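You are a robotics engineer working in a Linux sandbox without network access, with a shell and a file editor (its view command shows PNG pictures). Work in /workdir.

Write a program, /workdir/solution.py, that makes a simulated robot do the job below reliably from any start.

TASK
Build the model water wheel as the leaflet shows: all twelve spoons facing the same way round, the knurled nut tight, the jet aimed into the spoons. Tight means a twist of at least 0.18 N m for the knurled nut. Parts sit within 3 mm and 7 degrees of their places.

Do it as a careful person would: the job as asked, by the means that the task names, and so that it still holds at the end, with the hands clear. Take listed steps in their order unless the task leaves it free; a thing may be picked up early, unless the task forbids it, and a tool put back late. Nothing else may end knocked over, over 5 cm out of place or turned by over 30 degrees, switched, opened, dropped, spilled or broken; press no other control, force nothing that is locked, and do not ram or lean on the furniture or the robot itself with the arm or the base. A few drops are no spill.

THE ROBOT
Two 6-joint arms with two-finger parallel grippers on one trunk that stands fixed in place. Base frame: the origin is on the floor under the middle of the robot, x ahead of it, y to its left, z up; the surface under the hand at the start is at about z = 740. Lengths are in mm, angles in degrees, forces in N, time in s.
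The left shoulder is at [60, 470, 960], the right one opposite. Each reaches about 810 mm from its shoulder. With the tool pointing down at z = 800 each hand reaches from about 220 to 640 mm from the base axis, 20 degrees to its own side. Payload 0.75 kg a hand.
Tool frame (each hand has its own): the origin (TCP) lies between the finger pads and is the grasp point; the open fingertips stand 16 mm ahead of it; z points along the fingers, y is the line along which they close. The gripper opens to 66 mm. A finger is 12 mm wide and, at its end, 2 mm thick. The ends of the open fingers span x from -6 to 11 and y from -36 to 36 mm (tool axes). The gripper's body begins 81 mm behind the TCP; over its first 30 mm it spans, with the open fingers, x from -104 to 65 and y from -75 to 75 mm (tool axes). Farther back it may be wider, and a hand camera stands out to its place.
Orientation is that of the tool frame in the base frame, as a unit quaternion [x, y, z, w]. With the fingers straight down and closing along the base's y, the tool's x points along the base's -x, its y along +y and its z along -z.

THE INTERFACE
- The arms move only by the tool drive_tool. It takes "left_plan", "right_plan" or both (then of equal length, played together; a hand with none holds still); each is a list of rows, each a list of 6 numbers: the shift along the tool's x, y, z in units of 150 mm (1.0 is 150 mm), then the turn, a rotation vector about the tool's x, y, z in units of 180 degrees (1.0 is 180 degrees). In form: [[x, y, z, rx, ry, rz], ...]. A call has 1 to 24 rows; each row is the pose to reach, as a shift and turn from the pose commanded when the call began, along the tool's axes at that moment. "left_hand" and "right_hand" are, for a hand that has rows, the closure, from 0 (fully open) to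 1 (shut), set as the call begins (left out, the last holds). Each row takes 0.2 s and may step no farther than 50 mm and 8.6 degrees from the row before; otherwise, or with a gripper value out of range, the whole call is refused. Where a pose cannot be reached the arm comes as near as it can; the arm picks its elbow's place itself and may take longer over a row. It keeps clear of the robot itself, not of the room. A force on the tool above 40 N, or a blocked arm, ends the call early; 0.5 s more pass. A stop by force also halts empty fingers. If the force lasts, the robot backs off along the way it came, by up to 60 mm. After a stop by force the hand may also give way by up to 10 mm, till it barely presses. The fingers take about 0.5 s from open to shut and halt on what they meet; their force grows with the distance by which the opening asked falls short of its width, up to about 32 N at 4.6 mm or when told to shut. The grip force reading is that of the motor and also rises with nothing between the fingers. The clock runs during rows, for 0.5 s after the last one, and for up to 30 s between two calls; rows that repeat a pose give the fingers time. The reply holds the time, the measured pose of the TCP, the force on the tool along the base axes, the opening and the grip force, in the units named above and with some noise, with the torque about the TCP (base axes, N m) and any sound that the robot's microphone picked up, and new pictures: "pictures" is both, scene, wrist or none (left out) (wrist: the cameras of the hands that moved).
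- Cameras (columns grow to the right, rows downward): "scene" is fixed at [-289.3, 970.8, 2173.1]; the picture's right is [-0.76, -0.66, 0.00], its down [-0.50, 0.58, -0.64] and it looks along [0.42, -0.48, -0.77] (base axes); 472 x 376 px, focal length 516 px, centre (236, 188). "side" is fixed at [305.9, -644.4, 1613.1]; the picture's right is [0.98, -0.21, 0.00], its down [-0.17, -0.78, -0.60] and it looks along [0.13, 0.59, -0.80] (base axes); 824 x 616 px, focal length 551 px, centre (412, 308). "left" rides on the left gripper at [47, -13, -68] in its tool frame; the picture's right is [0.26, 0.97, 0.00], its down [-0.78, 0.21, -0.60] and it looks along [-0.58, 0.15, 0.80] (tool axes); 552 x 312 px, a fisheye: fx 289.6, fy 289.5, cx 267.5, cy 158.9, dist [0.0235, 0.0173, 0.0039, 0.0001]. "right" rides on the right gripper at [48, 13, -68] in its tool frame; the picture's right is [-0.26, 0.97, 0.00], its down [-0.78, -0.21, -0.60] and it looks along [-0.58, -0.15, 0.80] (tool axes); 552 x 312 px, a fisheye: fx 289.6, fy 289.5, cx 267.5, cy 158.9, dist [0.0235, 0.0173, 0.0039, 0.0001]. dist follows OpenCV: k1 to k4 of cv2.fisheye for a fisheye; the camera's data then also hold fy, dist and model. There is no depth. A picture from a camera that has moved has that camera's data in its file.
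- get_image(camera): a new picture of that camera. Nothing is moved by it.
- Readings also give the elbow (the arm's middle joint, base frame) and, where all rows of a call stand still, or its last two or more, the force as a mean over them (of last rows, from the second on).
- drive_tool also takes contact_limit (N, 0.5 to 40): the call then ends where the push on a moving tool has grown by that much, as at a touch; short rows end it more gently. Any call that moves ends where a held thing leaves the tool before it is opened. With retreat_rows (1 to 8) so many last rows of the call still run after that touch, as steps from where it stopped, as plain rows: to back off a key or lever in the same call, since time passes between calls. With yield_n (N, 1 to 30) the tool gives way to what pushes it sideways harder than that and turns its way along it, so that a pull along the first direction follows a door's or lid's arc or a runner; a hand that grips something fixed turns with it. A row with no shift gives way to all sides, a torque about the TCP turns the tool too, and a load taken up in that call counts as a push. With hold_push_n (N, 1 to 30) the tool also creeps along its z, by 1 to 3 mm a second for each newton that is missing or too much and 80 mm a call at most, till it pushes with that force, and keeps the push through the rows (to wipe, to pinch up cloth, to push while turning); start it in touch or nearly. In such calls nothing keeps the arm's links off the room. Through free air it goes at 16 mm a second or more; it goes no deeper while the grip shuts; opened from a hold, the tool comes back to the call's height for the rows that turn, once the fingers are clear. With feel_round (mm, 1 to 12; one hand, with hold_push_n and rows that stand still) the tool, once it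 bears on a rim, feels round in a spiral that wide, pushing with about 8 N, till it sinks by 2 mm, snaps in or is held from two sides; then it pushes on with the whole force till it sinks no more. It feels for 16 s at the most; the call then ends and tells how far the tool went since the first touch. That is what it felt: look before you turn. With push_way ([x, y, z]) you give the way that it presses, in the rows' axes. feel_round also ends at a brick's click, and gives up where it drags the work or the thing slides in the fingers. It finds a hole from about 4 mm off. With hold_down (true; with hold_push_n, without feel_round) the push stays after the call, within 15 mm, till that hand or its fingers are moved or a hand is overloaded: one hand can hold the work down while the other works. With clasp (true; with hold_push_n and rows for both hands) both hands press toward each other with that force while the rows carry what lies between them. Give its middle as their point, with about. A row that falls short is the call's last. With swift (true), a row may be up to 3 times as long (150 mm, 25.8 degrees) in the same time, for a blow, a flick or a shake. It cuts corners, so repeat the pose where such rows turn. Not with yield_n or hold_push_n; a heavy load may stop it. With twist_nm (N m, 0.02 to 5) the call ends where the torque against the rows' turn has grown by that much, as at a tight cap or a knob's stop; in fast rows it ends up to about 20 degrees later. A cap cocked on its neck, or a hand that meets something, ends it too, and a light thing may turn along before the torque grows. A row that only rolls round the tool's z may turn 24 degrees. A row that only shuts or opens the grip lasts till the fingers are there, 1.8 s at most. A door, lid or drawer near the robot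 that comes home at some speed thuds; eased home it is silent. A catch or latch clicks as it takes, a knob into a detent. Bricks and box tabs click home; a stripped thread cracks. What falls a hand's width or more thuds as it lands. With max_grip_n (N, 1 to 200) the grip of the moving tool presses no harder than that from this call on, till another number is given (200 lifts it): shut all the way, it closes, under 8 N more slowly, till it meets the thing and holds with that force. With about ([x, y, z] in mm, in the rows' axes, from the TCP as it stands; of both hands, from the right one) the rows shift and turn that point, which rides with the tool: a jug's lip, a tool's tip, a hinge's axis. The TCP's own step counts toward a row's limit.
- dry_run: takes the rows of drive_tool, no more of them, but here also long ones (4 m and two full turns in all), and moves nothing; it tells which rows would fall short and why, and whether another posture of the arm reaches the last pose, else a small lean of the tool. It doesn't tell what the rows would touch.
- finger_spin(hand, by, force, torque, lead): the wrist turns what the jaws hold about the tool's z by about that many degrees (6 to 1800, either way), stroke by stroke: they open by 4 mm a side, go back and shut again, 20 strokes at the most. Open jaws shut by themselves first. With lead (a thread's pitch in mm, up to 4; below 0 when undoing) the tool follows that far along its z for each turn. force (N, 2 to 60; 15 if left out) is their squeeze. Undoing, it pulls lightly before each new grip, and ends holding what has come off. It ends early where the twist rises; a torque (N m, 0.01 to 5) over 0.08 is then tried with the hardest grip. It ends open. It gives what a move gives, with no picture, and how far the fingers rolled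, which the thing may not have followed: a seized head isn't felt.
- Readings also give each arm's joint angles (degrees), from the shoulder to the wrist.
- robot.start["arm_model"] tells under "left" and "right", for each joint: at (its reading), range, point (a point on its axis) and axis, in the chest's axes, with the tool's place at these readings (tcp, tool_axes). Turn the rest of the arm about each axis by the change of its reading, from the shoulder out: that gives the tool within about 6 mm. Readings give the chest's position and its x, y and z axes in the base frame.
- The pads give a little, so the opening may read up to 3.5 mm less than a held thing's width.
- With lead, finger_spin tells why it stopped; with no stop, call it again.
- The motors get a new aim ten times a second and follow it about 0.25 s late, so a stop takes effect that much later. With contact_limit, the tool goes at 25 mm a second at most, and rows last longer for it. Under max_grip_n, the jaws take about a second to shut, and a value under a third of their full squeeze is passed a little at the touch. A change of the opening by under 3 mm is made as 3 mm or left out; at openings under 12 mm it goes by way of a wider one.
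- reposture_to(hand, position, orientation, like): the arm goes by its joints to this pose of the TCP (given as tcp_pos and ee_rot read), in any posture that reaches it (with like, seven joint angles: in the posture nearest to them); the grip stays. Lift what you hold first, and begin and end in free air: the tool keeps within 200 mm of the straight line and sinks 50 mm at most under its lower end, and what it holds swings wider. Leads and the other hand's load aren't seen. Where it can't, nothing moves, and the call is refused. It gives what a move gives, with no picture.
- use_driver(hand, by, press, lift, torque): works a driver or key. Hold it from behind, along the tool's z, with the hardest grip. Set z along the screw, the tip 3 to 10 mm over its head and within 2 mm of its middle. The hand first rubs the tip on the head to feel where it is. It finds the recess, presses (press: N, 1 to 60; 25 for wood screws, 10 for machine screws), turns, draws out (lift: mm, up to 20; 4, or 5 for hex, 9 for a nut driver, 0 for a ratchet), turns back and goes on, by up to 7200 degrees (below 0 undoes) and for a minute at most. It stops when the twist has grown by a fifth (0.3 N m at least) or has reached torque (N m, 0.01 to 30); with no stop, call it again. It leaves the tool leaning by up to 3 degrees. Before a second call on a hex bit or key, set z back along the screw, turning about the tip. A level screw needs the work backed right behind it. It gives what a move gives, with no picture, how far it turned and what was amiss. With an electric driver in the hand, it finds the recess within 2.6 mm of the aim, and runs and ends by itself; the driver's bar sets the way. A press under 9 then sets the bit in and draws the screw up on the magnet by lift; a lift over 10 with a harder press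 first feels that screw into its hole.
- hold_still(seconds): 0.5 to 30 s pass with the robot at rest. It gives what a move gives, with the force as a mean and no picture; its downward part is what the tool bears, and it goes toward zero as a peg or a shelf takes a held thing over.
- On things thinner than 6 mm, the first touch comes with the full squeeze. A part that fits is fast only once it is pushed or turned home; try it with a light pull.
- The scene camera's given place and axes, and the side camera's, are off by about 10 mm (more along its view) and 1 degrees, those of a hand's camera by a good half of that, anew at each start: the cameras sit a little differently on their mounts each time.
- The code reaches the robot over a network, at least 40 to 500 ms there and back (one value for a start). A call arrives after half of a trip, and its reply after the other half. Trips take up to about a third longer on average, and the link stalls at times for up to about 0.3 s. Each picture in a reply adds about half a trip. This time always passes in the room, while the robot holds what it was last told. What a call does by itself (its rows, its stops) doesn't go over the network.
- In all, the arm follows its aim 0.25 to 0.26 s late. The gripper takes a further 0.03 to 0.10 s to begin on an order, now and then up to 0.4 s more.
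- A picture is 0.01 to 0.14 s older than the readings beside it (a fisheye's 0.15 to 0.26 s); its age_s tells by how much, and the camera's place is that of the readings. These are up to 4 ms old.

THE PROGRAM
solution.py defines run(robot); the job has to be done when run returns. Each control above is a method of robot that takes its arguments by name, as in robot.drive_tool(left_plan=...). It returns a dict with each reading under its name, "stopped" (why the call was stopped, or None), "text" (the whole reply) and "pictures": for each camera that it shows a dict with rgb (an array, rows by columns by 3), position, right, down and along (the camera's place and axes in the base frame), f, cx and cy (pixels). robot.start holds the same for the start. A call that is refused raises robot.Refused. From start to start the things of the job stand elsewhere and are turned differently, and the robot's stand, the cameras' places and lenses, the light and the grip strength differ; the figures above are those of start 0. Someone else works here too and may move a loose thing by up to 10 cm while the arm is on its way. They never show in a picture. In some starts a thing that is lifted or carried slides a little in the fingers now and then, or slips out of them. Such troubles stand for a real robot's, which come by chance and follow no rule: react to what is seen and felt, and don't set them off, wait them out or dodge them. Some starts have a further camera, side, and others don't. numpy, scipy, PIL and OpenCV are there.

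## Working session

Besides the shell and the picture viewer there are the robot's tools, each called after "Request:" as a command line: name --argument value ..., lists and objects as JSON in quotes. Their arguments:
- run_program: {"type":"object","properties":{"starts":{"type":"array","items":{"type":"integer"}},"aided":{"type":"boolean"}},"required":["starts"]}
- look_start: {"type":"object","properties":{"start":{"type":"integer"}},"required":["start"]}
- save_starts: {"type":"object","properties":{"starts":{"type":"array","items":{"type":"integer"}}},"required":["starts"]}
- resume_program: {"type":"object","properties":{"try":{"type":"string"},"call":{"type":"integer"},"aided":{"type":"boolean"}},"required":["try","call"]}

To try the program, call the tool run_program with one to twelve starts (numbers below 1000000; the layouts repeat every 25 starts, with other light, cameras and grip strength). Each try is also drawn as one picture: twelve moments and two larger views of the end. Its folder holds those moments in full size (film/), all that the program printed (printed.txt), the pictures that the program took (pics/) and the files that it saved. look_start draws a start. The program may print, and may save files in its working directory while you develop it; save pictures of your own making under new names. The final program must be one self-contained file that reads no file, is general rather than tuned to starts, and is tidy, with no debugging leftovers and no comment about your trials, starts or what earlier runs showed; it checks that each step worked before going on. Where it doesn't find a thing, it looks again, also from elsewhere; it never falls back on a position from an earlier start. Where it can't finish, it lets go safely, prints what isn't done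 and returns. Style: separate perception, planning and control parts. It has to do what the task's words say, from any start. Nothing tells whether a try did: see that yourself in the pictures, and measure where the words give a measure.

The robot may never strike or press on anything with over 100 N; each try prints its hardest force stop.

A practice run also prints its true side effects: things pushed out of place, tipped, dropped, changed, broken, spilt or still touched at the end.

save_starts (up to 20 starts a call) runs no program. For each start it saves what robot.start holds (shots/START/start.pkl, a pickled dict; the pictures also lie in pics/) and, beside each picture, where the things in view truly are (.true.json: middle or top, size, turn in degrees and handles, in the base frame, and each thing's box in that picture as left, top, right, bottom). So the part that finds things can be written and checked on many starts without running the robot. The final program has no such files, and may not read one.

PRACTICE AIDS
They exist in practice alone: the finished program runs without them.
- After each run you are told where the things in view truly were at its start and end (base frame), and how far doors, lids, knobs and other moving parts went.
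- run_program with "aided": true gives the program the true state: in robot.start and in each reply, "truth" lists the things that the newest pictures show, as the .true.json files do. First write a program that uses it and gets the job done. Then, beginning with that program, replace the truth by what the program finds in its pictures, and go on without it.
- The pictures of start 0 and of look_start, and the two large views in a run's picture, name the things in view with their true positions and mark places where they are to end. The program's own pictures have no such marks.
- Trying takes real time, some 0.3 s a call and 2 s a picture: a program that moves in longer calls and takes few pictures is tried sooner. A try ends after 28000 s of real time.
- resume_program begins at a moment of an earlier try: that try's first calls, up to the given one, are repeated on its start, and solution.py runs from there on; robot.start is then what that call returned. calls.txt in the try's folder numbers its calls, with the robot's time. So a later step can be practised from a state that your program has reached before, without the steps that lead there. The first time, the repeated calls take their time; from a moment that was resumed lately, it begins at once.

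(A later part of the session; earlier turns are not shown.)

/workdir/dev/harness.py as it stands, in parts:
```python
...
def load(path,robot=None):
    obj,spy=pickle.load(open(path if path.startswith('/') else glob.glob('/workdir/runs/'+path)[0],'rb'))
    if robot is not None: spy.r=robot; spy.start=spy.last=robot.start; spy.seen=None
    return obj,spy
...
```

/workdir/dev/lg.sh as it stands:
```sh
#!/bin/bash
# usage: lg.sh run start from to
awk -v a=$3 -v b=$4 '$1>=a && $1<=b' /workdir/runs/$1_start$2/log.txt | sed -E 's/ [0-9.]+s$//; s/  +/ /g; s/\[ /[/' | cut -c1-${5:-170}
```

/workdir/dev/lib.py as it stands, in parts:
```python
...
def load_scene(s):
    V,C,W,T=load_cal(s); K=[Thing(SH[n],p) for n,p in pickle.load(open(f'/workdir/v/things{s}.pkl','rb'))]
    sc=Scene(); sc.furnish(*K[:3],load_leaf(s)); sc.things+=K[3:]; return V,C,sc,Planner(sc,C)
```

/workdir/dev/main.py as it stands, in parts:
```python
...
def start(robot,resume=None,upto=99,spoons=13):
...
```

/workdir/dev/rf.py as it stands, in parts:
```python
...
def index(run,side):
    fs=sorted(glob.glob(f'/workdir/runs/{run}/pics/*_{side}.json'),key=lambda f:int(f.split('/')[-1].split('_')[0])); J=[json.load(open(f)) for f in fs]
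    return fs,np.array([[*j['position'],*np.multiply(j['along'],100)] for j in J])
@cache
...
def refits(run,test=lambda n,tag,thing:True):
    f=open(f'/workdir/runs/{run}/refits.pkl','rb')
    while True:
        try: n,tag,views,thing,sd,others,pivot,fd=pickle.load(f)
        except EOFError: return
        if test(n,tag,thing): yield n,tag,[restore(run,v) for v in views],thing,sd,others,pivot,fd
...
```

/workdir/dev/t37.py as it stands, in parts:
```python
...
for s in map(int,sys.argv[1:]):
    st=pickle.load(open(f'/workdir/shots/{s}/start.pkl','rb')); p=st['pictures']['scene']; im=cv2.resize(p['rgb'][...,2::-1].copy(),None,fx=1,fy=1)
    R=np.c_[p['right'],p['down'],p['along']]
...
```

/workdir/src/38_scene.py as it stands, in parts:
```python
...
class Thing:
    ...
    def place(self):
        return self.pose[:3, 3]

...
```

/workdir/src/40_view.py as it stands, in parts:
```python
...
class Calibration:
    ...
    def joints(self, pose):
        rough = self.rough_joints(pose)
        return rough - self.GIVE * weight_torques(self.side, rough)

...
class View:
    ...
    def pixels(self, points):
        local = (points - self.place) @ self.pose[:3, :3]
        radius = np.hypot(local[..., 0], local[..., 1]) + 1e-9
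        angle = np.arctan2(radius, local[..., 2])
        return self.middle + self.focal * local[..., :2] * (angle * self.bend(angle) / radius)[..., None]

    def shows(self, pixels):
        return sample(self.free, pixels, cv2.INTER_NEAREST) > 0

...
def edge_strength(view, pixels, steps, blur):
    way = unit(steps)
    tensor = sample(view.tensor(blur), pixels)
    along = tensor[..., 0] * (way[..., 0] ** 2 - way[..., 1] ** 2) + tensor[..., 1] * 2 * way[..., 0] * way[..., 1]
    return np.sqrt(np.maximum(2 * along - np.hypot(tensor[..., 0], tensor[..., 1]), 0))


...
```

View /workdir/v/a.png

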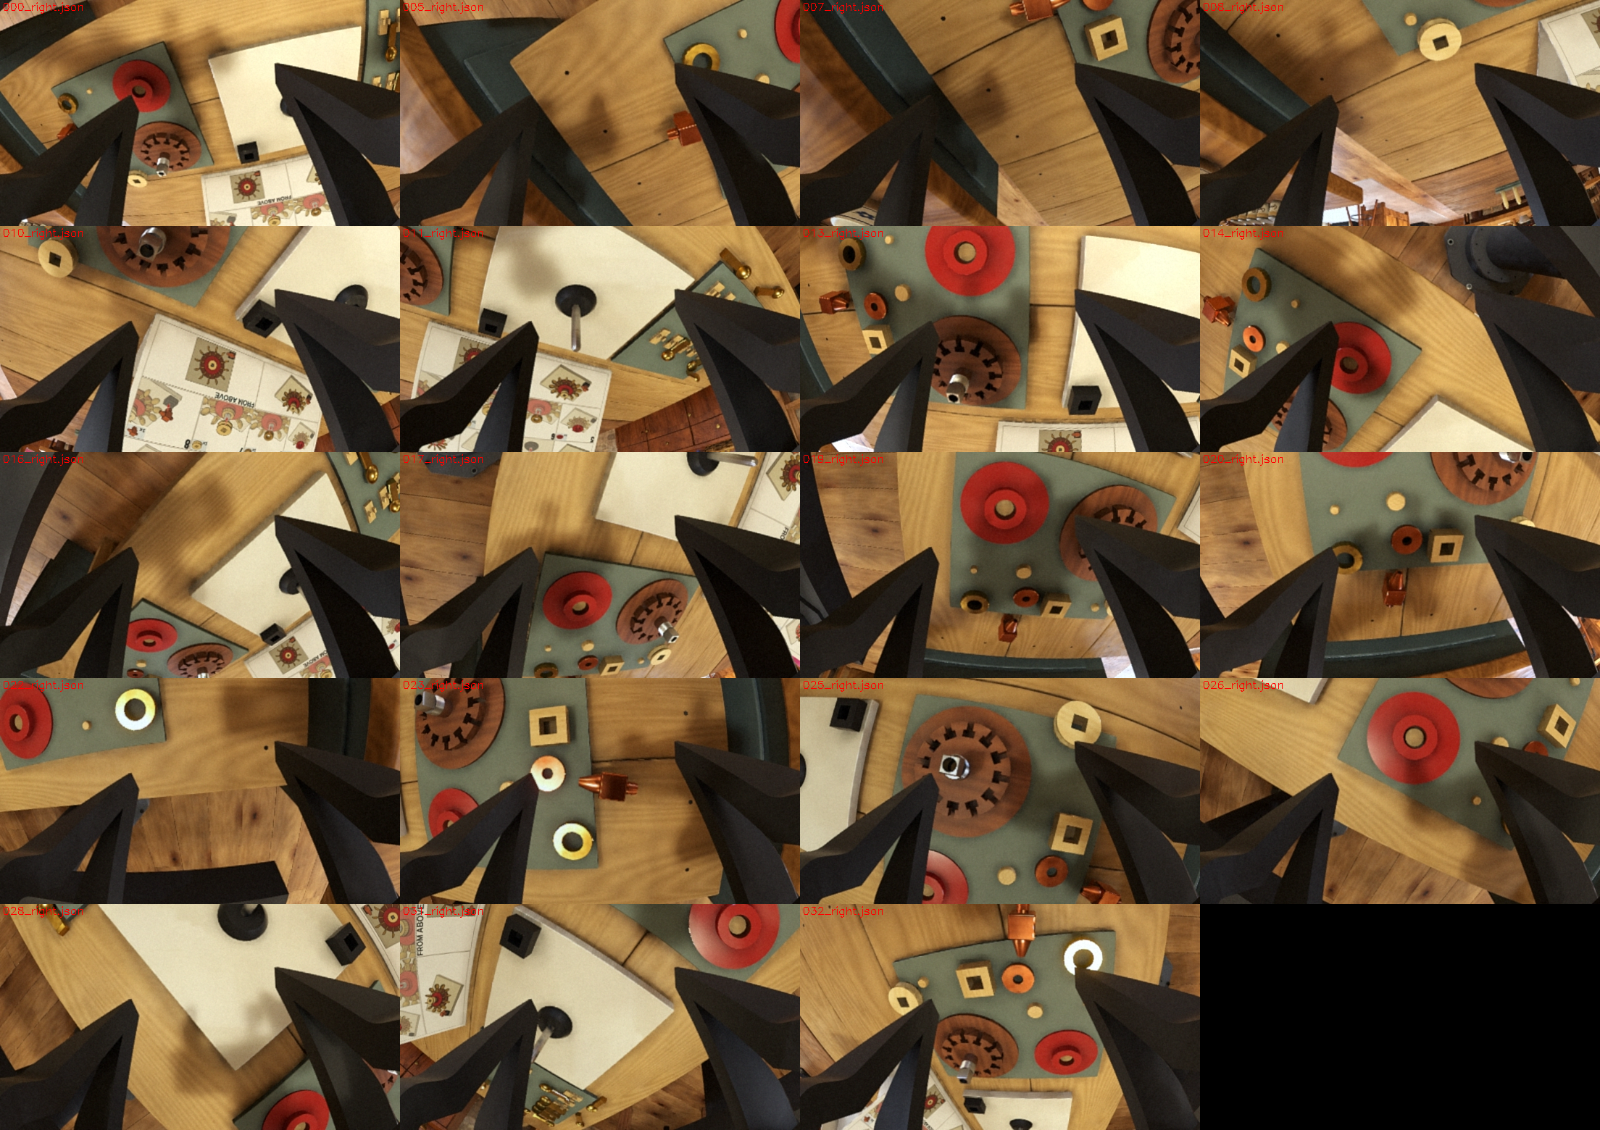

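```bash
cd /workdir && cat > dev/t38.py <<'E'
from rf import *
# for lines parallel to x: accumulate edge strength over (y,z) hypotheses
out=[]
for s in map(int,sys.argv[1:]):
    V,C,sc,pl=load_scene(s); mid=sc.middle; row=[]
    for side,ys in ((RIGHT,np.arange(-800,-540,4.)),(LEFT,np.arange(540,800,4.))):
        zs=np.arange(1000,680,-4.); xs=np.arange(260,640,20.)
        P=np.stack(np.meshgrid(xs,ys+mid[1],zs,indexing='ij'),-1); tot=np.zeros(P.shape[1:3]); n=tot+3
        for v in V:
            if v.calibration.side!=side: continue
            px=v.pixels(P); t=v.pixels(P+[2,0,0])-px; ok=v.shows(px); st=edge_strength(v,px,t[...,::-1]*[1,-1],1.5)
            tot+=(ok*st/(st+0.05)).sum(0); n+=ok.sum(0)
        im=cv2.resize(np.uint8(np.clip((tot/(n+40)).T*330,0,255)),None,fx=4,fy=4); im=cv2.cvtColor(im,8)
        for y in range(int(ys[0])//50*50+50,int(ys[-1]),50): cv2.putText(im,str(y),(int(y-ys[0])-12,12),0,.35,(0,255,255),1); cv2.line(im,(int(y-ys[0])+2,14),(int(y-ys[0])+2,22),(0,255,255))
        for z in range(700,1000,50): cv2.putText(im,str(z),(0,int(1000-z)+5),0,.35,(0,255,255),1)
        cv2.putText(im,f'{s} {mid.round()}',(60,310),0,.45,(0,0,255),1); row.append(im)
    out.append(np.hstack(row))
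cv2.imwrite('v/a.png',np.vstack([np.hstack(out[k:k+3]) for k in range(0,len(out),3)]))
E
python3 dev/t38.py 1 3 5 8 10 17
```

```text
(no output)
```

View /workdir/v/a.png

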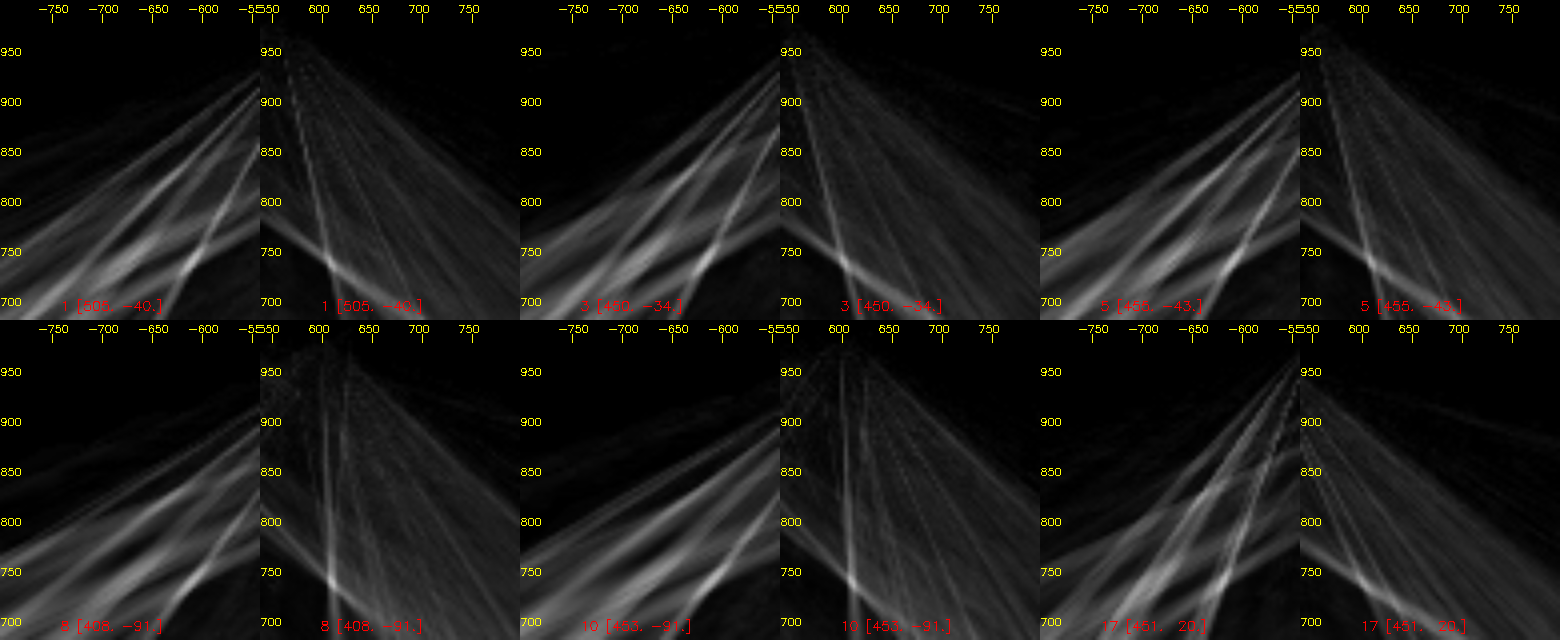

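```bash
cd /workdir && cat > dev/t39.py <<'E'
from rf import *
ims=[]
Y,Z0,Z1=map(float,sys.argv[1:4])
for s in (0,1,5,10,3,17,22,12,20):
    V,C,sc,pl=load_scene(s); mid=np.r_[sc.middle,0]
    st=pickle.load(open(f'/workdir/shots/{s}/start.pkl','rb')); p=st['pictures']['scene']; im=p['rgb'][...,2::-1].copy()
    R=np.c_[p['right'],p['down'],p['along']]
    def px(q): l=(np.array(q,float)+mid-p['position'])@R; return np.array((p['cx']+p['f']*l[0]/l[2],p['cy']+p['f']*l[1]/l[2]))
    c=px([0,-612,800]); k=520/(im.shape[1]*0.55); M=np.array([[k,0,260-k*c[0]],[0,k,190-k*c[1]]]); im=cv2.warpAffine(im,M,(520,380),flags=2)
    def line(a,b,col): cv2.line(im,tuple(np.int32(M@[*px(a),1])),tuple(np.int32(M@[*px(b),1])),col,1)
    line([-210,-612,740],[500,-612,740],(0,255,0)); line([-210,-612,740],[-210,612,740],(0,255,0))
    line([-400,Y,Z0],[200,Y,Z0],(255,255,0)); line([-400,Y,Z1],[200,Y,Z1],(255,0,255)); line([200,Y,Z1],[200,Y-400,Z1],(255,0,255))
    cv2.putText(im,str(s),(3,14),0,.5,(0,0,255),2); ims.append(im)
cv2.imwrite('v/a.png',np.vstack([np.hstack(ims[k:k+3]) for k in range(0,len(ims),3)]))
E
python3 dev/t39.py -620 840 890
```

```text
(no output)
```

View /workdir/v/a.png

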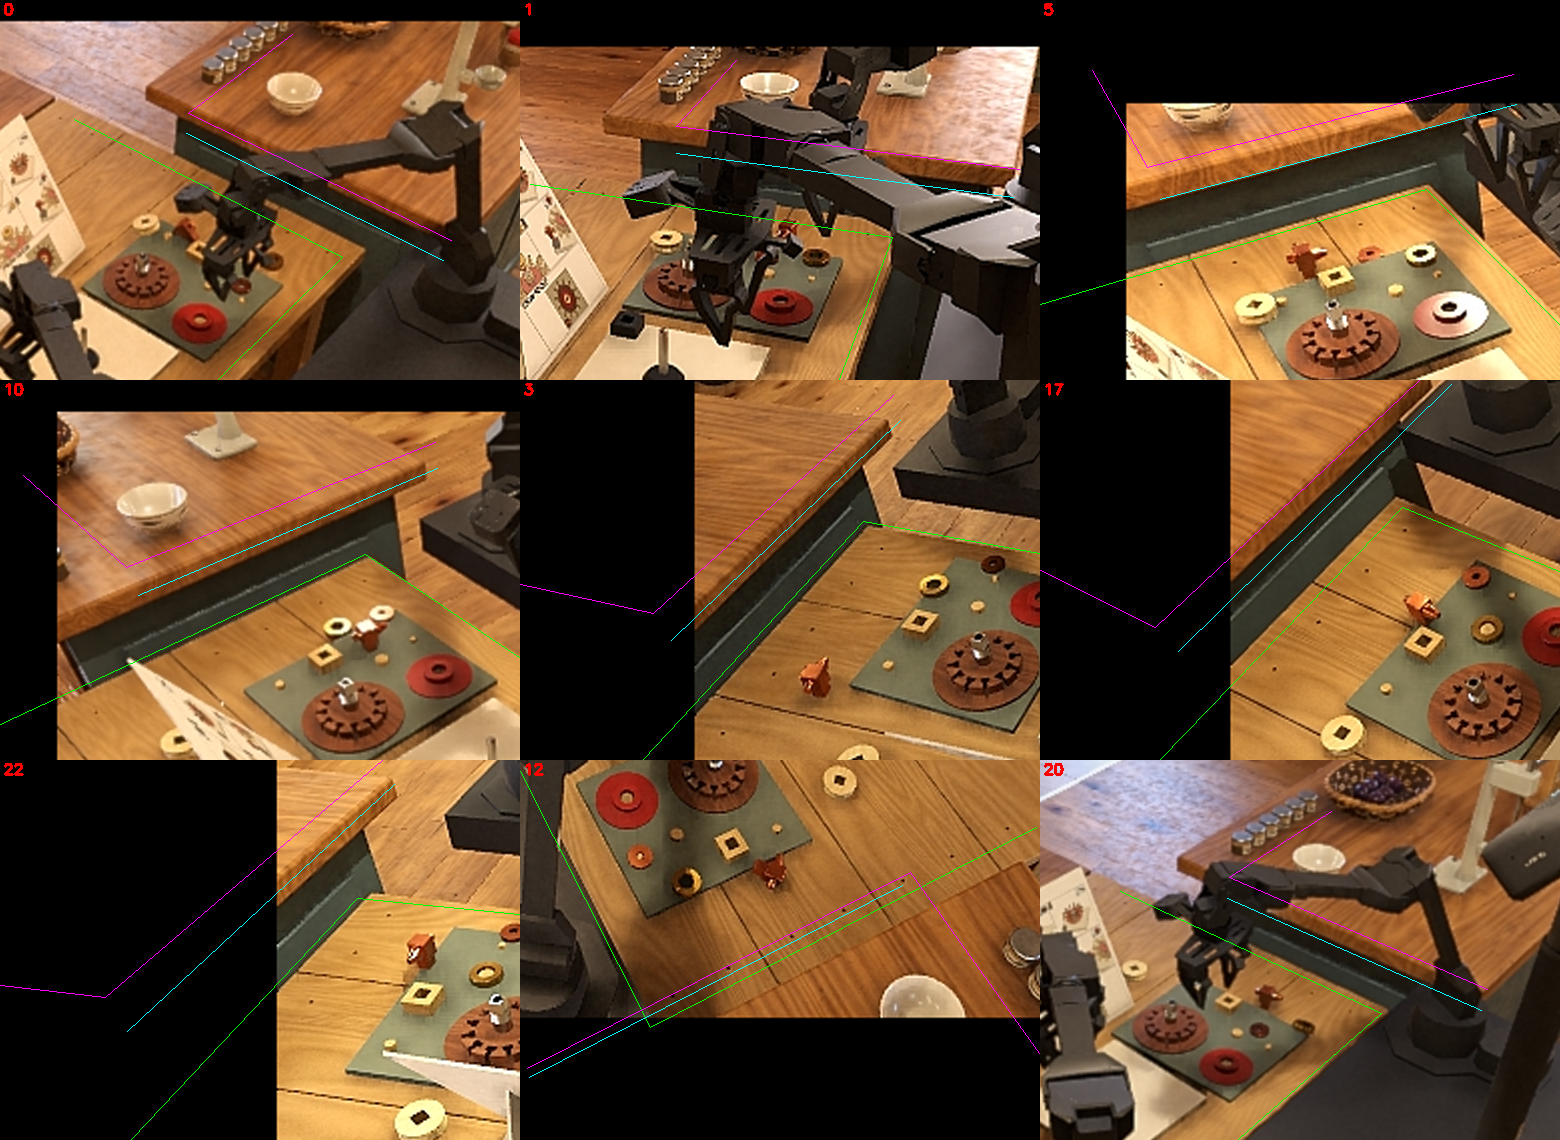

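```bash
cd /workdir; dev/lg.sh 023 11 860 1200 190 | grep -v "way from" | awk '!/base stand|loose nozzle|chose/ || c++<8' | head -90
```

```text
863 base hub r 2 m 0.92 [-0. 0.5 0.3 0.2 0.4 -0.1]
870 reach [-1.9 0.9 -1. -0.3 -0. -0.2]
871 shut r gap 46.80 of 44.80
878 check_nut nut r 1 m 0.91 [-0.2 0.1 -0.1 0. 0.1 -0. ]
878 nut gap 7.71 twists -3 -7 4 1 13 -11 -7 -4 10 10
879 shut r gap 46.80 of 44.80
886 check_nut nut r 1 m 0.93 [-0.2 0. -0. 0. 0.1 -0. ]
886 nut gap 7.21 twists -9 1 -1 -2 -4 -5 5 5 12 5
887 shut r gap 46.80 of 44.80
894 check_nut nut r 1 m 0.91 [-0.2 0.1 -0. 0. 0.1 0. ]
894 nut gap 6.69 twists -4 7 -3 -1 -5 -6 -4 1 4 -10
895 shut r gap 46.80 of 44.80
902 check_nut nut r 1 m 0.91 [-0.1 0. 0.1 0. 0. 0. ]
902 nut gap 6.28 twists -3 -5 -3 0 -0 -3 11 -0 -5 -3
903 shut r gap 46.80 of 44.80
910 check_nut nut r 1 m 0.96 [-0.2 0.1 -0.1 0.1 0.1 0. ]
910 nut gap 5.67 twists 7 -14 8 -1 -8 1 -6 3 1 2
911 shut r gap 46.40 of 44.80
918 check_nut nut r 1 m 0.92 [-0.1 0.2 -0.1 0.1 0.1 0. ]
918 nut gap 5.06 twists 8 -4 -3 -2 13 1 11 -2 13 -6
919 shut r gap 43.50 of 44.80
926 check_nut nut r 1 m 0.93 [-0.1 0.1 0.1 0.1 0.1 -0. ]
926 nut gap 4.66 twists -6 -1 5 1 9 0 9 4 9 -5
927 shut r gap 43.50 of 44.80
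934 check_nut nut r 1 m 0.92 [-0.1 0.1 0.1 0. 0.1 0. ]
934 nut gap 4.30 twists -13 -2 -0 -1 -2 -6 15 4 13 3
935 shut r gap 43.50 of 44.80
942 check_nut nut r 1 m 0.93 [-0.1 0.2 -0.2 0.1 0.1 0. ]
942 nut gap 3.63 twists 7 -10 7 -5 7 -6 0 -9 18 -10
943 shut r gap 43.30 of 44.80
950 check_nut nut r 1 m 0.91 [-0.2 0. 0.2 0. 0. 0. ]
950 nut gap 3.36 twists 3 8 7 -9 8 -2 10 -5 -16 -4
951 shut r gap 43.30 of 44.80
958 check_nut nut r 1 m 0.87 [-0.2 0.2 -0.2 0.1 0.1 -0. ]
958 nut gap 2.70 twists -9 5 -0 -2 8 2 10 -2 -8 -6
959 shut r gap 43.30 of 44.80
966 check_nut nut r 1 m 0.91 [-0.3 0.2 -0. 0.1 0.1 -0. ]
966 nut gap 2.16 twists -5 -2 2 1 3 7 13 9 9 -2
967 shut r gap 43.30 of 44.80
974 check_nut nut r 1 m 0.88 [-0.2 0.2 -0. 0.1 0.2 -0. ]
974 nut gap 1.65 twists 14 -11 2 4 7 4 7 6 16 1
975 shut r gap 43.50 of 44.80
982 check_nut nut r 1 m 0.85 [-0.1 0.1 0.1 0.1 0.1 0. ]
982 nut gap 1.26 twists 0 2 -1 -2 11 4 -0 1 12 -2
983 shut r gap 43.50 of 44.80
990 check_nut nut r 1 m 0.86 [-0.1 0.1 0. 0.1 0.1 -0. ]
990 nut gap 0.78 twists -2 -7 -0 -4 -9 2 16 -3 16 6
991 shut r gap 43.20 of 44.80
998 check_nut nut r 1 m 0.83 [-0.1 0.2 0.1 0.1 0.1 -0. ]
998 nut gap 0.38 twists 7 -0 -2 8 -6 4 14 -1 14 4
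999 shut r gap 43.30 of 44.80
1006 check_nut nut r 1 m 0.82 [0. 0.1 0.3 0.1 0.1 0. ]
1006 nut gap 0.26 twists -3 1 5 -6 4 14 6 9 2 3
1007 shut r gap 43.30 of 44.80
1014 check_nut nut r 1 m 0.78 [0. 0.2 0.3 0.1 0.1 0. ]
1014 nut gap 0.32 twists 40 -39 -11 9 25 -6 14 7 -5 -7
1015 shut r gap 43.30 of 44.80
1022 check_nut nut r 1 m 0.82 [0. 0.1 0.3 0.1 0.1 0. ]
1022 nut gap 0.31 twists 51 -57 3 -2 40 -35 6 16 30 -8
1023 shut r gap 43.30 of 44.80
1030 check_nut nut r 1 m 0.76 [-0. 0.2 0.4 0. 0.1 -0. ]
1030 nut gap 0.42 twists 65 -61 -5 -2 18 -24 -3 9 32 -11
1031 shut r gap 43.30 of 44.80
1038 check_nut nut r 1 m 0.82 [0. 0.2 0.4 0.1 0.1 -0. ]
1038 nut gap 0.39 twists 47 -47 3 -10 41 -35 27 3 5 -13
1039 shut r gap 43.30 of 44.80
1043 TROUBLE the right arm was stopped: stopped in row 4 (right hand): the held thing left the tool; the commanded pose is now the measured one
1054 base hub l 2 m 0.92 [-0.3 0.1 -2.4 0.1 0.5 -2.3]
1061 reach [-4.4 -4.4 4.2 0.6 -0.1 -0. ]
1061 TROUBLE something is in the way of the left hand
1067 base hub l 2 m 0.86 [-0.2 0.1 -2.7 0.2 0.4 -3.6]
1074 reach [-2.9 -2.2 1.7 0.2 -0. -0.1]
1075 shut l gap 6.00 of 6.10
1079 base hub r 2 m 0.90 [-0.3 0.4 3.7 0.2 0.4 -1.2]
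1086 reach [1.3 0.5 1.2 -0.1 0. -0.1]
1087 shut r gap 44.80 of 44.80
1094 check_nut nut r 1 m 0.74 [-0.2 0.2 1.4 0.1 0.1 -0. ]
1094 nut gap 1.38 twists 24 -45 -8 -16 36 -48 19 -16 9 7 21 8 19 -6 13 6
1095 shut r gap 45.10 of 44.80
1102 check_nut nut r 1 m 0.79 [-0.3 0.1 -0.4 0.1 0.1 -0. ]
1102 nut gap 0.46 twists 28 -37 9 -5 29 -11 -12 -4 -19 -6
1103 shut r gap 45.60 of 44.80
1110 check_nut nut r 1 m 0.78 [-0.2 0.2 0.3 0.1 0.1 -0. ]
1110 nut gap 0.25 twists 29 -18 4 -29 21 -27 37 -44 1 -16
1111 shut r gap 45.30 of 44.80
1118 check_nut nut r 1 m 0.74 [-0.1 0.2 0.4 0.1 0.1 -0. ]
1118 nut gap 0.41 twists 10 -13 13 -16 33 -27 23 -1 -4 -5
1119 shut r gap 45.90 of 44.80
1126 check_nut nut r 1 m 0.72 [-0.2 0.1 0.6 0.1 0.1 -0. ]
1126 nut gap 0.62 twists 5 -17 36 -40 17 -15 1 -12 -20 1
```

```bash
cd /workdir && dev/lg.sh 023 11 1127 1300 170 | grep -E "STEP|TROUBLE|nut gap|base stand|FAILED|way from|loose" | head -40; for s in 0 1 3 5 7 8 16 20 22; do echo "== $s"; grep "nut gap" runs/023_start$s/log.txt | awk '$4<0.9' | cut -c1-120 | head -9; done
```

```text
1134 nut gap 1.77 twists 19 -26 53 -38 23 -15 16 -25 13 7
1139 nut gap 0.19 twists 39 -40 53 -43
1141 STEP 20 fit the pulley
1141 way from_table 4.5 R:w54l30
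1149 loose pulley r 2 m 0.93 [-0.6 0.1 -0.6 0. -0.4 -0.3]
1149 way from_table 5.1 R:w54l30
1151 loose pulley r 3 m 0.90 [-0.2 0.2 -0. -0.1 0.6 0.4]
1156 way from_hand 2.4 R:w54l29
1164 STEP 21 fit the nozzle
1164 way from_table NONE
1164 way from_table NONE
1169 loose nozzle r 3 m 1.10 [-0.6 -0.1 0.2 0.3 1.4 0.6]
1169 TROUBLE the hands cannot get at the nozzle
1169 way from_table NONE
1169 way from_table NONE
1172 loose nozzle r 3 m 1.05 [0.3 0.4 -0.6 2.7 -0.7 -0.5]
1172 TROUBLE the hands cannot get at the nozzle
1172 way from_table NONE
1172 way from_table NONE
1175 loose nozzle r 3 m 1.09 [-0.5 -0.3 0.7 -2.3 0.4 0.3]
1175 TROUBLE the hands cannot get at the nozzle
1175 way from_table NONE
1175 way from_table NONE
1178 loose nozzle r 3 m 1.06 [0.6 -0.2 0.2 -0.6 -0.2 -0. ]
1178 TROUBLE the hands cannot get at the nozzle
1178 way from_table NONE
1178 way from_table NONE
1181 loose nozzle r 3 m 1.08 [-0.1 0.2 -0. 0.7 0.3 0. ]
1181 TROUBLE the hands cannot get at the nozzle
1181 way from_table NONE
1181 way from_table NONE
1184 loose nozzle r 3 m 1.04 [-0.4 0.1 0.4 2.9 -0.2 -0. ]
1184 TROUBLE the hands cannot get at the nozzle
1184 way from_table NONE
1184 way from_table NONE
1187 loose nozzle r 3 m 1.09 [0.3 -0.2 -0.5 -3.6 0.3 0.3]
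1187 TROUBLE the hands cannot get at the nozzle
1187 way from_table NONE
1187 way from_table NONE
1190 loose nozzle r 3 m 1.05 [-0.1 0.4 0.2 2. -0.5 -0.6]
== 0
871   nut gap 0.70 twists 14 -1 5 -2 2 -4 3 -3 15 -12 19 -36
881   nut gap 0.64 twists -18 -1 31 -27 8 -14 23 -11 14 -12 4 -5
887   nut gap 0.67 twists -8 1 37 -25 27 -27
== 1
892   nut gap 0.86 twists 10 -2 1 -6 0 3 -2 3 -9 -4
900   nut gap 0.49 twists 8 2 2 5 -0 0 5 0 -9 -1
908   nut gap -0.17 twists 8 3 3 -4 2 -2 -1 -1 13 0
916   nut gap 0.42 twists -6 0 -2 10 5 -4 -14 -0 -6 -10
924   nut gap -1.73 twists 33 -28 -2 1 31 -31 3 16 -2 8
962   nut gap 0.04 twists 42 -34 49 -46 -7 8 29 -21 11 8 -9 19
1002   nut gap 0.10 twists 50 -42 -2 9 14 -28 -13 6 23 -20 28 -22 -11 8
1010   nut gap -1.25 twists 17 -14 -2 10 10 -15 20 1 -1 3
1018   nut gap -0.45 twists 30 -45 -7 -1 18 -16 -2 -2 -11 -2
== 3
830   nut gap 0.05 twists -3 4 -1 -2 -3 -4 4 10 1 -4 3 -7
840   nut gap -0.30 twists -5 -5 1 -11 3 1 11 3 7 1 16 -5
850   nut gap -0.19 twists 35 -19 -10 18 37 -35 1 1 24 -13 32 -27
854   nut gap -0.08 twists 37 -35
== 5
838   nut gap 0.27 twists 0 10 1 8 2 -3 9 -10 5 -4 -2 -4
848   nut gap 0.33 twists -4 -10 -1 1 -1 -6 7 -13 -1 5 23 -31
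858   nut gap 0.15 twists 13 -16 3 -11 6 -7 6 -1 -6 -6 26 -25
862   nut gap 0.25 twists 33 -34
== 7
880   nut gap 0.85 twists 21 -17 41 -31 1 9 34 -32 -3 2 29 -27
890   nut gap 0.64 twists 16 -14 1 -8 1 -1 27 -21 1 -11 27 -14
900   nut gap 0.70 twists 18 -8 17 -10 -2 10 26 -20 2 4 46 -34
910   nut gap 0.76 twists 11 -9 34 -18 1 -1 26 -22 3 -3 25 -28
920   nut gap -1.19 twists 15 -3 34 -29 3 9 19 -11 20 -14 8 -2
930   nut gap 0.23 twists -1 9 31 -28 15 -10 4 -8 23 -15 10 -1
967   nut gap 0.58 twists 23 -21 13 -8 27 -25 -11 11 13 -15 6 -1 21 -4
977   nut gap -1.84 twists 9 -1 20 -13 -11 13 15 -3 7 5 16 -6
987   nut gap 0.56 twists -13 -1 15 -12 9 -10 -0 -9 8 -2 5 14
== 8
895   nut gap 0.63 twists 1 2 4 3 -1 5 -4 2 -2 2 -1 13
905   nut gap 0.10 twists 0 -5 1 1 3 -2 9 -10 1 5 37 -34
915   nut gap 0.32 twists 25 -18 39 -33 9 -9 27 -24 1 -11 26 -14
925   nut gap 0.49 twists 24 -21 47 -35 7 -12 34 -17 -2 0 28 -29
929   nut gap 0.42 twists 26 -30
== 16
1022   nut gap 0.55 twists -8 -2 -0 -4 4 -10 1 6 1 0 2 -4
1032   nut gap 0.04 twists -1 0 -2 4 -2 -1 7 -0 5 2 1 -1
1042   nut gap -0.15 twists -7 1 0 1 2 0 -0 4 4 -8 1 -6
1052   nut gap -0.05 twists 20 -18 -1 4 34 -23 8 -7 36 -31 11 -7
1062   nut gap 0.03 twists 32 -24 -1 5 39 -26 11 -6 25 -10 12 -7
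1072   nut gap 0.08 twists 59 -46 -8 14 37 -38 24 -25 29 -13 0 -4
1077   nut gap 0.39 twists 46 -37 39 -38
== 20
774   nut gap 0.30 twists -10 -11 6 4 4 -3 2 -1 3 2 0 1
784   nut gap 0.01 twists 2 -3 2 -9 8 -6 12 -6 -0 7 25 -31
794   nut gap 0.09 twists -8 -2 29 -28 -0 2 34 -28 8 -4 16 -15
804   nut gap 0.11 twists 10 -4 35 -34 -5 13 27 -36 -19 1 20 -30
813   nut gap 0.13 twists -3 -12 25 -21 -5 2 26 -18 32 -25 19 -34
== 22
809   nut gap 0.88 twists -5 -1 -4 3 5 -5 -0 -0 3 7 2 -1
819   nut gap 0.22 twists 3 1 -3 -2 3 -13 4 -1 1 -8 3 -18
829   nut gap 0.18 twists 1 -5 33 -31 18 -10 -2 -2 19 -24 2 2
839   nut gap 0.26 twists 31 -24 20 -13 8 -9 3 -2 10 -22 3 4
848   nut gap 0.74 twists 32 -30 12 -21 35 -38 6 -0 32 -33 30 -21
```

```bash
cd /workdir && dev/lg.sh 023 16 1100 1260 200 | head -70; echo; dev/lg.sh 023 7 1190 1260 260 | head -50
```

```text
1102 lower -0.6,0.3,18.6 -0.0,-0.4,11.7 0.1,0.1,3.8 0.2,-0.2,-0.3
1104 sits pulley r 1 m 0.94 [-0. -0.1 0.9 -0.8 0.4 -0.1]
1104 STEP 21 fit the nozzle
1104 way from_table 11.3 R:w18l120 > L:w25l20
1104 chose nozzle [417.4 -496.7 756.6]
1110 base stand l 2 m 1.07 [-1.3 -1.2 -0.7 -0.1 -0.2 -0.3]
1114 loose nozzle r 2 m 1.07 [0.1 -0.1 -2. -0.5 0.6 0.4]
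1114 way from_table 11.8 R:w18l120 > L:w25l20
1116 loose nozzle r 3 m 1.05 [0.2 -0.2 0.1 0.5 -0.2 0.3]
1118 reach [-0.1 0.1 -0.6 0.1 -0.2 -0. ]
1119 shut r gap 17.20 of 18.10
1120 held nozzle r 1 m 1.10 [0.2 0.8 2.2 -0.8 0.8 -0.3]
1120 way from_hand 9.4 R:w18l121 > L:w25l20
1123 held nozzle r 1 m 0.88 [0.7 -1.8 2.2 -1.6 1.1 0.3]
1124 pass_over nozzle l 1 m 1.08 [-1.3 0.7 0.1 0.7 -2.2 1. ]
1124 pass_over nozzle l 1 m 0.89 [-1.3 -1.4 0.5 1.3 2.1 -0.5]
1126 pass_over nozzle l 2 m 1.09 [0.4 0.8 -0. 1.8 0. -0.3]
1128 reach [-0.2 0.2 0.2 -0.2 -0.2 -0.1]
1129 shut l gap 25.60 of 25
1135 held nozzle l 1 m 1.06 [-0.2 0.2 -0.1 -0.2 0.5 0. ]
1135 way from_hand 3.4 L:w25l20
1137 held nozzle l 1 m 0.94 [0.4 0.2 -0.4 0.9 2.3 -1.1]
1137 base stand l 3 m 1.06 [-0.3 0.1 -0.6 -0.2 0. -0.1]
1137 TROUBLE the left arm cannot reach that
1139 held nozzle l 1 m 0.91 [0.5 0.2 -0.2 1.1 2.8 -1.2]
1139 way from_hand 17.5 L:w25l17 > R:w18l180 > L:w25l20
1142 held nozzle l 1 m 1.07 [-0.1 0. -0.1 -0.9 0.3 -0.2]
1144 pass_over nozzle r 1 m 1.11 [0.7 2.4 2.3 0.3 0.9 -0.7]
1144 pass_over nozzle r 1 m 0.90 [-0.4 1.3 2. -0.6 5.3 0.9]
1146 pass_over nozzle r 2 m 1.11 [0. -0.1 -0.2 -0.1 0.4 0.4]
1150 reach [1. 0.3 -0.1 -0.2 0. -0. ]
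1151 shut r gap 17.20 of 18.10
1157 held nozzle r 1 m 1.01 [0.5 0.3 0.3 0.8 0.2 0.6]
1157 way from_hand 10.7 R:w18l179 > L:w25l20
1159 held nozzle r 1 m 0.97 [0. 0.4 0.2 0.8 -0.5 1.1]
1161 pass_over nozzle l 1 m 1.13 [-2.1 -1.3 0.5 -2.9 0.3 -1.1]
1161 pass_over nozzle l 1 m 0.97 [-0.5 -2.4 1.5 0.3 2. -0.5]
1163 pass_over nozzle l 2 m 1.14 [0.1 0. 0.1 -0.4 0.7 -0.6]
1165 reach [0.6 0.2 0.4 0.1 0.1 -0.1]
1166 shut l gap 25.60 of 25
1172 held nozzle l 1 m 1.05 [-0. 0.1 -0.4 1. -0.5 -0.7]
1172 way from_hand 17.1 L:w25l21 > R:w18l180 > L:w25l20
1174 held nozzle l 1 m 1.02 [0.1 0.8 0. 0.6 -3. 0.2]
1176 pass_over nozzle r 1 m 1.00 [2.1 -0.5 1.9 0.6 2.4 0.1]
1176 pass_over nozzle r 1 m 0.83 [0.8 0.3 -0.7 -2.1 0.7 -0.9]
1178 pass_over nozzle r 2 m 1.00 [0.1 0.2 0.3 0.5 0.4 0.5]
1181 reach [-0.3 -0.2 0.2 -0. -0.1 -0.2]
1182 shut r gap 17.40 of 18.10
1188 held nozzle r 1 m 0.94 [-0.5 0.3 -1.2 0.9 -0.2 0.7]
1188 way from_hand 10.7 R:w18l179 > L:w25l20
1190 held nozzle r 1 m 0.98 [-0.4 0.4 -1.2 0.8 -0. 0.5]
1192 pass_over nozzle l 1 m 1.10 [-0.9 -2.6 -1. 3.1 -0.6 1. ]
1192 pass_over nozzle l 1 m 0.96 [-1.4 -2.2 -0.2 -1.5 1.7 0.3]
1194 pass_over nozzle l 2 m 1.09 [-1.7 -0.4 -0.3 -3.6 0.9 -2.2]
1198 reach [0.6 0.4 -0.4 -0.2 -0. -0. ]
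1199 shut l gap 25.20 of 25
1205 held nozzle l 1 m 1.04 [0.2 1.4 0.4 0.3 -1. -0.7]
1205 way from_hand 3.5 L:w25l21
1207 held nozzle l 1 m 0.97 [-0.2 -0.1 1.2 1.4 2.3 -0.2]
1207 base stand l 1 m 1.08 [0.5 0.5 0.3 0.1 -0. 0.1]
1207 TROUBLE the left arm cannot reach that
1209 held nozzle l 1 m 0.92 [0.2 0.1 3.1 0.5 -0.1 -0.3]
1209 way from_hand 4.4 L:w25l20
1210 held nozzle l 1 m 0.97 [-0.4 0.1 1.6 0.2 2. -0. ]
1210 base stand l 1 m 1.08 [0.4 -0.7 0.5 0.1 -0. 0. ]
1211 held nozzle l 1 m 0.97 [0.3 0.1 3.2 0.4 -0.2 -0.3]
1211 base stand l 2 m 1.06 [0. -0.3 0.2 0.1 -0. 0. ]
1219 lower -0.0,0.1,18.5 -0.3,-0.4,13.2 -0.4,-0.5,8.0 -0.4,-0.1,3.4 -1.0,-0.1,3.2 o-0.9,0.2,4.8 o-1.1,-0.2,3.6 o-1.4,-0.2,3.1
1220 TROUBLE the nozzle does not go into its place
1220 put_down

1193 lower 0.1,-0.5,18.7 -0.9,0.5,13.6 -0.7,0.5,6.2 -0.4,0.3,-0.5
1195 sits pulley r 1 m 1.02 [-0.5 -0.4 0.4 0.1 1.2 -0.1]
1195 STEP 21 fit the nozzle
1195 way from_table 0.9 R:w25l10
1195 chose nozzle [444.5 -507.9 764.2]
1197 base stand r 2 m 0.70 [-1.3 0. -0.7 -0.1 -0.1 -0.4]
1200 loose nozzle r 2 m 1.07 [-0.8 -0. -0.1 3.4 -2.2 -0.3]
1200 way from_table 0.8 R:w25l10
1202 loose nozzle r 3 m 1.07 [-0.1 0.1 0.2 0.1 -0.1 -0. ]
1205 reach [-0.4 0.4 0.4 -0.1 -0. 0.3]
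1206 shut r gap 25.40 of 25
1207 held nozzle r 1 m 0.95 [0.1 0.5 -0.2 -1.3 -0.9 0.8]
1207 way from_hand 0.6 R:w25l11
1209 held nozzle r 1 m 1.02 [-0.1 0.5 0.1 -0.6 1.6 -0.7]
1209 base stand r 3 m 0.98 [-10.3 -0.9 -0. -0.2 -0.2 -0.1]
1210 held nozzle r 1 m 0.98 [-0.2 0.1 -0.2 -1. 1.1 -0.7]
1210 base stand r 4 m 0.99 [-0.5 0.1 0.2 -0.1 -0.1 0. ]
1218 lower 1.0,-0.6,18.6 0.1,-0.3,13.0 -0.2,-0.1,8.2 -0.1,-0.3,2.4 -0.4,-0.0,2.3 o-0.5,0.1,2.3 o-0.6,-0.1,2.4 o-0.6,0.0,2.3
1219 TROUBLE the nozzle does not go into its place
1221 held nozzle r 1 m 1.01 [-0.1 -0.2 -0.3 -0.4 0.9 -1.3]
1221 way from_hand 0.6 R:w25l9
1222 held nozzle r 1 m 1.01 [-0.1 -0.2 -0.3 -0.4 0.8 -1.3]
1222 base stand r 1 m 1.04 [-0.2 0.3 0.1 0. 0. 0.1]
1223 held nozzle r 1 m 0.98 [-0.1 -0.3 -0.3 -0.2 0.7 -1.2]
1223 base stand r 2 m 1.06 [-0. -0.1 0.3 0. 0. -0. ]
1228 lower 0.9,-0.4,17.4 0.5,0.3,14.1 0.6,0.2,7.5 0.2,-0.0,3.1 0.0,0.6,1.3
1230 sits nozzle r 1 m 0.97 [-0.3 -0.2 0.4 0.2 -0.6 -0.4]
1230 sits nozzle r 1 m 0.81 [-0. -0.2 -0.1 -1.1 -0.1 0.2]
1230 STEP 22 take the hands away
1232 END cpu 163s wall 7052s mem 342MB
```

```bash
cd /workdir && for s in 0 3 5 20 22; do echo "== $s"; awk '/STEP 21/{f=1} f' runs/023_start$s/log.txt | grep -E "lower|sits|base stand|held" | tail -5| sed -E 's/ [0-9.]+s$//; s/  +/ /g' | cut -c1-150; done; dev/lg.sh 023 16 1220 1300 150 | head -24; cat > dev/t36.py <<'E'
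from rf import *
for n,tag,views,thing,sd,others,pivot,f in refits('023_start16',lambda n,tag,t:n in(1137,1207,1210,1211) and tag in('held','base')):
    print(n,tag,views[-1].joints.round(1),f.place.round(1))
E
python3 dev/t36.py
```

```text
== 0
961 held nozzle r 1 m 0.84 [ 0.2 0.8 -0.3 0.2 0.3 -0.5]
961 base stand r 4 m 1.09 [-0.2 -0. 0.2 0.2 -0.2 0. ]
966 lower 0.6,-0.1,17.4 0.1,0.0,15.3 0.4,-0.3,8.7 0.6,-0.2,2.7 -0.2,0.5,1.6
968 sits nozzle r 1 m 0.98 [ 0.2 0.8 -0.3 -1.9 -1.9 1.1]
968 sits nozzle r 1 m 0.85 [-0.6 1.1 -1.7 -0.3 2.3 -0.1]
== 3
893 held nozzle r 1 m 0.83 [-0.1 -1. 0.6 0.3 -0.1 -0.1]
893 base stand r 4 m 1.11 [ 0.1 0.2 -0. -0. 0.1 0.1]
898 lower 1.5,0.5,20.1 -0.3,-0.9,16.1 -0.3,-0.4,7.3 -0.1,-0.2,2.4 -0.6,-0.1,1.2
900 sits nozzle r 1 m 0.92 [-0. -0.1 1.5 -1.3 -0.7 0.6]
900 sits nozzle r 1 m 0.68 [-0. 0.1 0.4 1.2 0.3 -1.1]
== 5
906 held nozzle r 1 m 1.00 [-0.3 1.2 2.8 -0.2 0.1 -0.6]
906 base stand r 4 m 1.02 [-0. 0.1 0.1 -0.1 0. 0. ]
913 lower 0.7,0.4,15.1 0.7,0.0,12.9 0.7,-0.7,6.4 0.8,-0.2,2.2 0.8,-0.2,1.9 o0.7,-0.1,2.1 o0.0,-0.1,1.5
915 sits nozzle r 1 m 1.06 [-0. -0.2 1.3 0.2 1.4 -0.8]
915 sits nozzle r 1 m 0.92 [ 0.3 -0.4 1.5 -0.6 2.5 -1. ]
== 20
885 held nozzle r 1 m 0.91 [-0. -0.2 -0.1 0. -0.8 0. ]
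885 base stand r 4 m 1.10 [-0.1 -0. -0. -0.2 -0.1 -0. ]
893 lower 1.5,-0.8,15.4 0.7,-1.1,12.2 0.8,-0.5,8.1 1.2,-0.8,2.6 -0.2,0.1,2.3 o-0.3,0.2,2.2 o-0.5,0.1,2.0 o-0.0,-0.9,1.8
895 sits nozzle r 1 m 0.98 [ 0.2 -0.6 0.5 -0. 0.3 0.7]
895 sits nozzle r 1 m 0.79 [-1.9 0.1 -0.3 1. -1.3 -0.2]
== 22
929 held nozzle r 1 m 1.01 [ 0.3 0.1 -0.5 -0.4 0.4 -0.3]
929 base stand r 2 m 0.84 [ 0.1 0.6 -0.2 0. -0.1 -0.2]
934 lower 0.5,0.3,19.4 -0.1,-0.0,16.3 -0.5,0.1,10.8 -0.4,-0.2,5.7 -0.4,0.0,1.1
936 sits nozzle r 1 m 1.10 [-1.4 0.3 0.4 -0.2 1.6 -0.5]
936 sits nozzle r 1 m 1.00 [-1.3 0.2 0.7 0.1 0.7 -0.7]
1220 TROUBLE the nozzle does not go into its place
1220 put_down
1235 way from_table 6.5 L:w25l20
1235 chose nozzle [330.9 460.8 761.2]
1239 base stand l 2 m 1.09 [0. 0.6 -0.4 -0.2 -0.1 0.1]
1242 loose nozzle l 2 m 0.43 [1.1 3.3 0.8 -7.5 2.7 -3. ]
1242 TROUBLE the nozzle is not where it was
1245 find nozzle 0.96 [334.5 468.2 753.5]
1245 way from_table NONE
1245 way from_table 39.9 L:w25l0~-30/-2.6 > R:w18l180 > L:w25l20
1245 chose nozzle [334.5 468.2 753.5]
1247 base stand l 2 m 0.95 [1.5 -0.8 -0.2 0.1 -0.1 0.3]
1250 loose nozzle l 2 m 0.97 [-0.3 -0.1 0.4 0.3 0.1 1.5]
1250 way from_table NONE
1250 way from_table 39.7 L:w25l0~-30/-2.6 > R:w18l180 > L:w25l20
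1252 loose nozzle l 3 m 0.98 [0.1 -0.1 -0.4 -0.3 0. -0.7]
1256 reach [-1.3 0.5 2.8 0.4 0.1 0. ]
1257 shut l gap 0.00 of 25
1257 TROUBLE the left hand did not get hold
1259 way from_table NONE
1259 way from_table 40.1 L:w25l0~-30/-2.6 > R:w18l180 > L:w25l20
1259 chose nozzle [334.2 468. 753.4]
1263 base stand l 2 m 1.11 [-1.5 0.9 0.5 -0. -0.1 -0.2]
1266 loose nozzle l 2 m 0.51 [-3. -1.9 -1.1 6.9 -0.2 -2. ]
1137 held [-48.4  62.5  32.5  17.7  73.1 123.6] [526.   29.  806.3]
1137 base [-48.4  62.5  32.5  17.7  73.1 123.6] [425.6 -66.9 738.7]
1207 held [-48.9  63.   31.2  19.4  73.8 122.7] [527.6  27.7 811.5]
1207 base [-48.9  63.   31.2  19.4  73.8 122.7] [426.2 -66.5 739. ]
1210 held [-48.7  62.9  32.3  19.2  73.3 123. ] [526.4  30.9 805.9]
1210 base [-48.7  62.9  32.3  19.2  73.3 123. ] [426.7 -67.2 739.4]
1211 held [-48.1  65.1  27.9  16.8  75.7 125.4] [527.6  28.7 805.1]
1211 base [-48.1  65.1  27.9  16.8  75.7 125.4] [426.8 -67.5 739.7]
```

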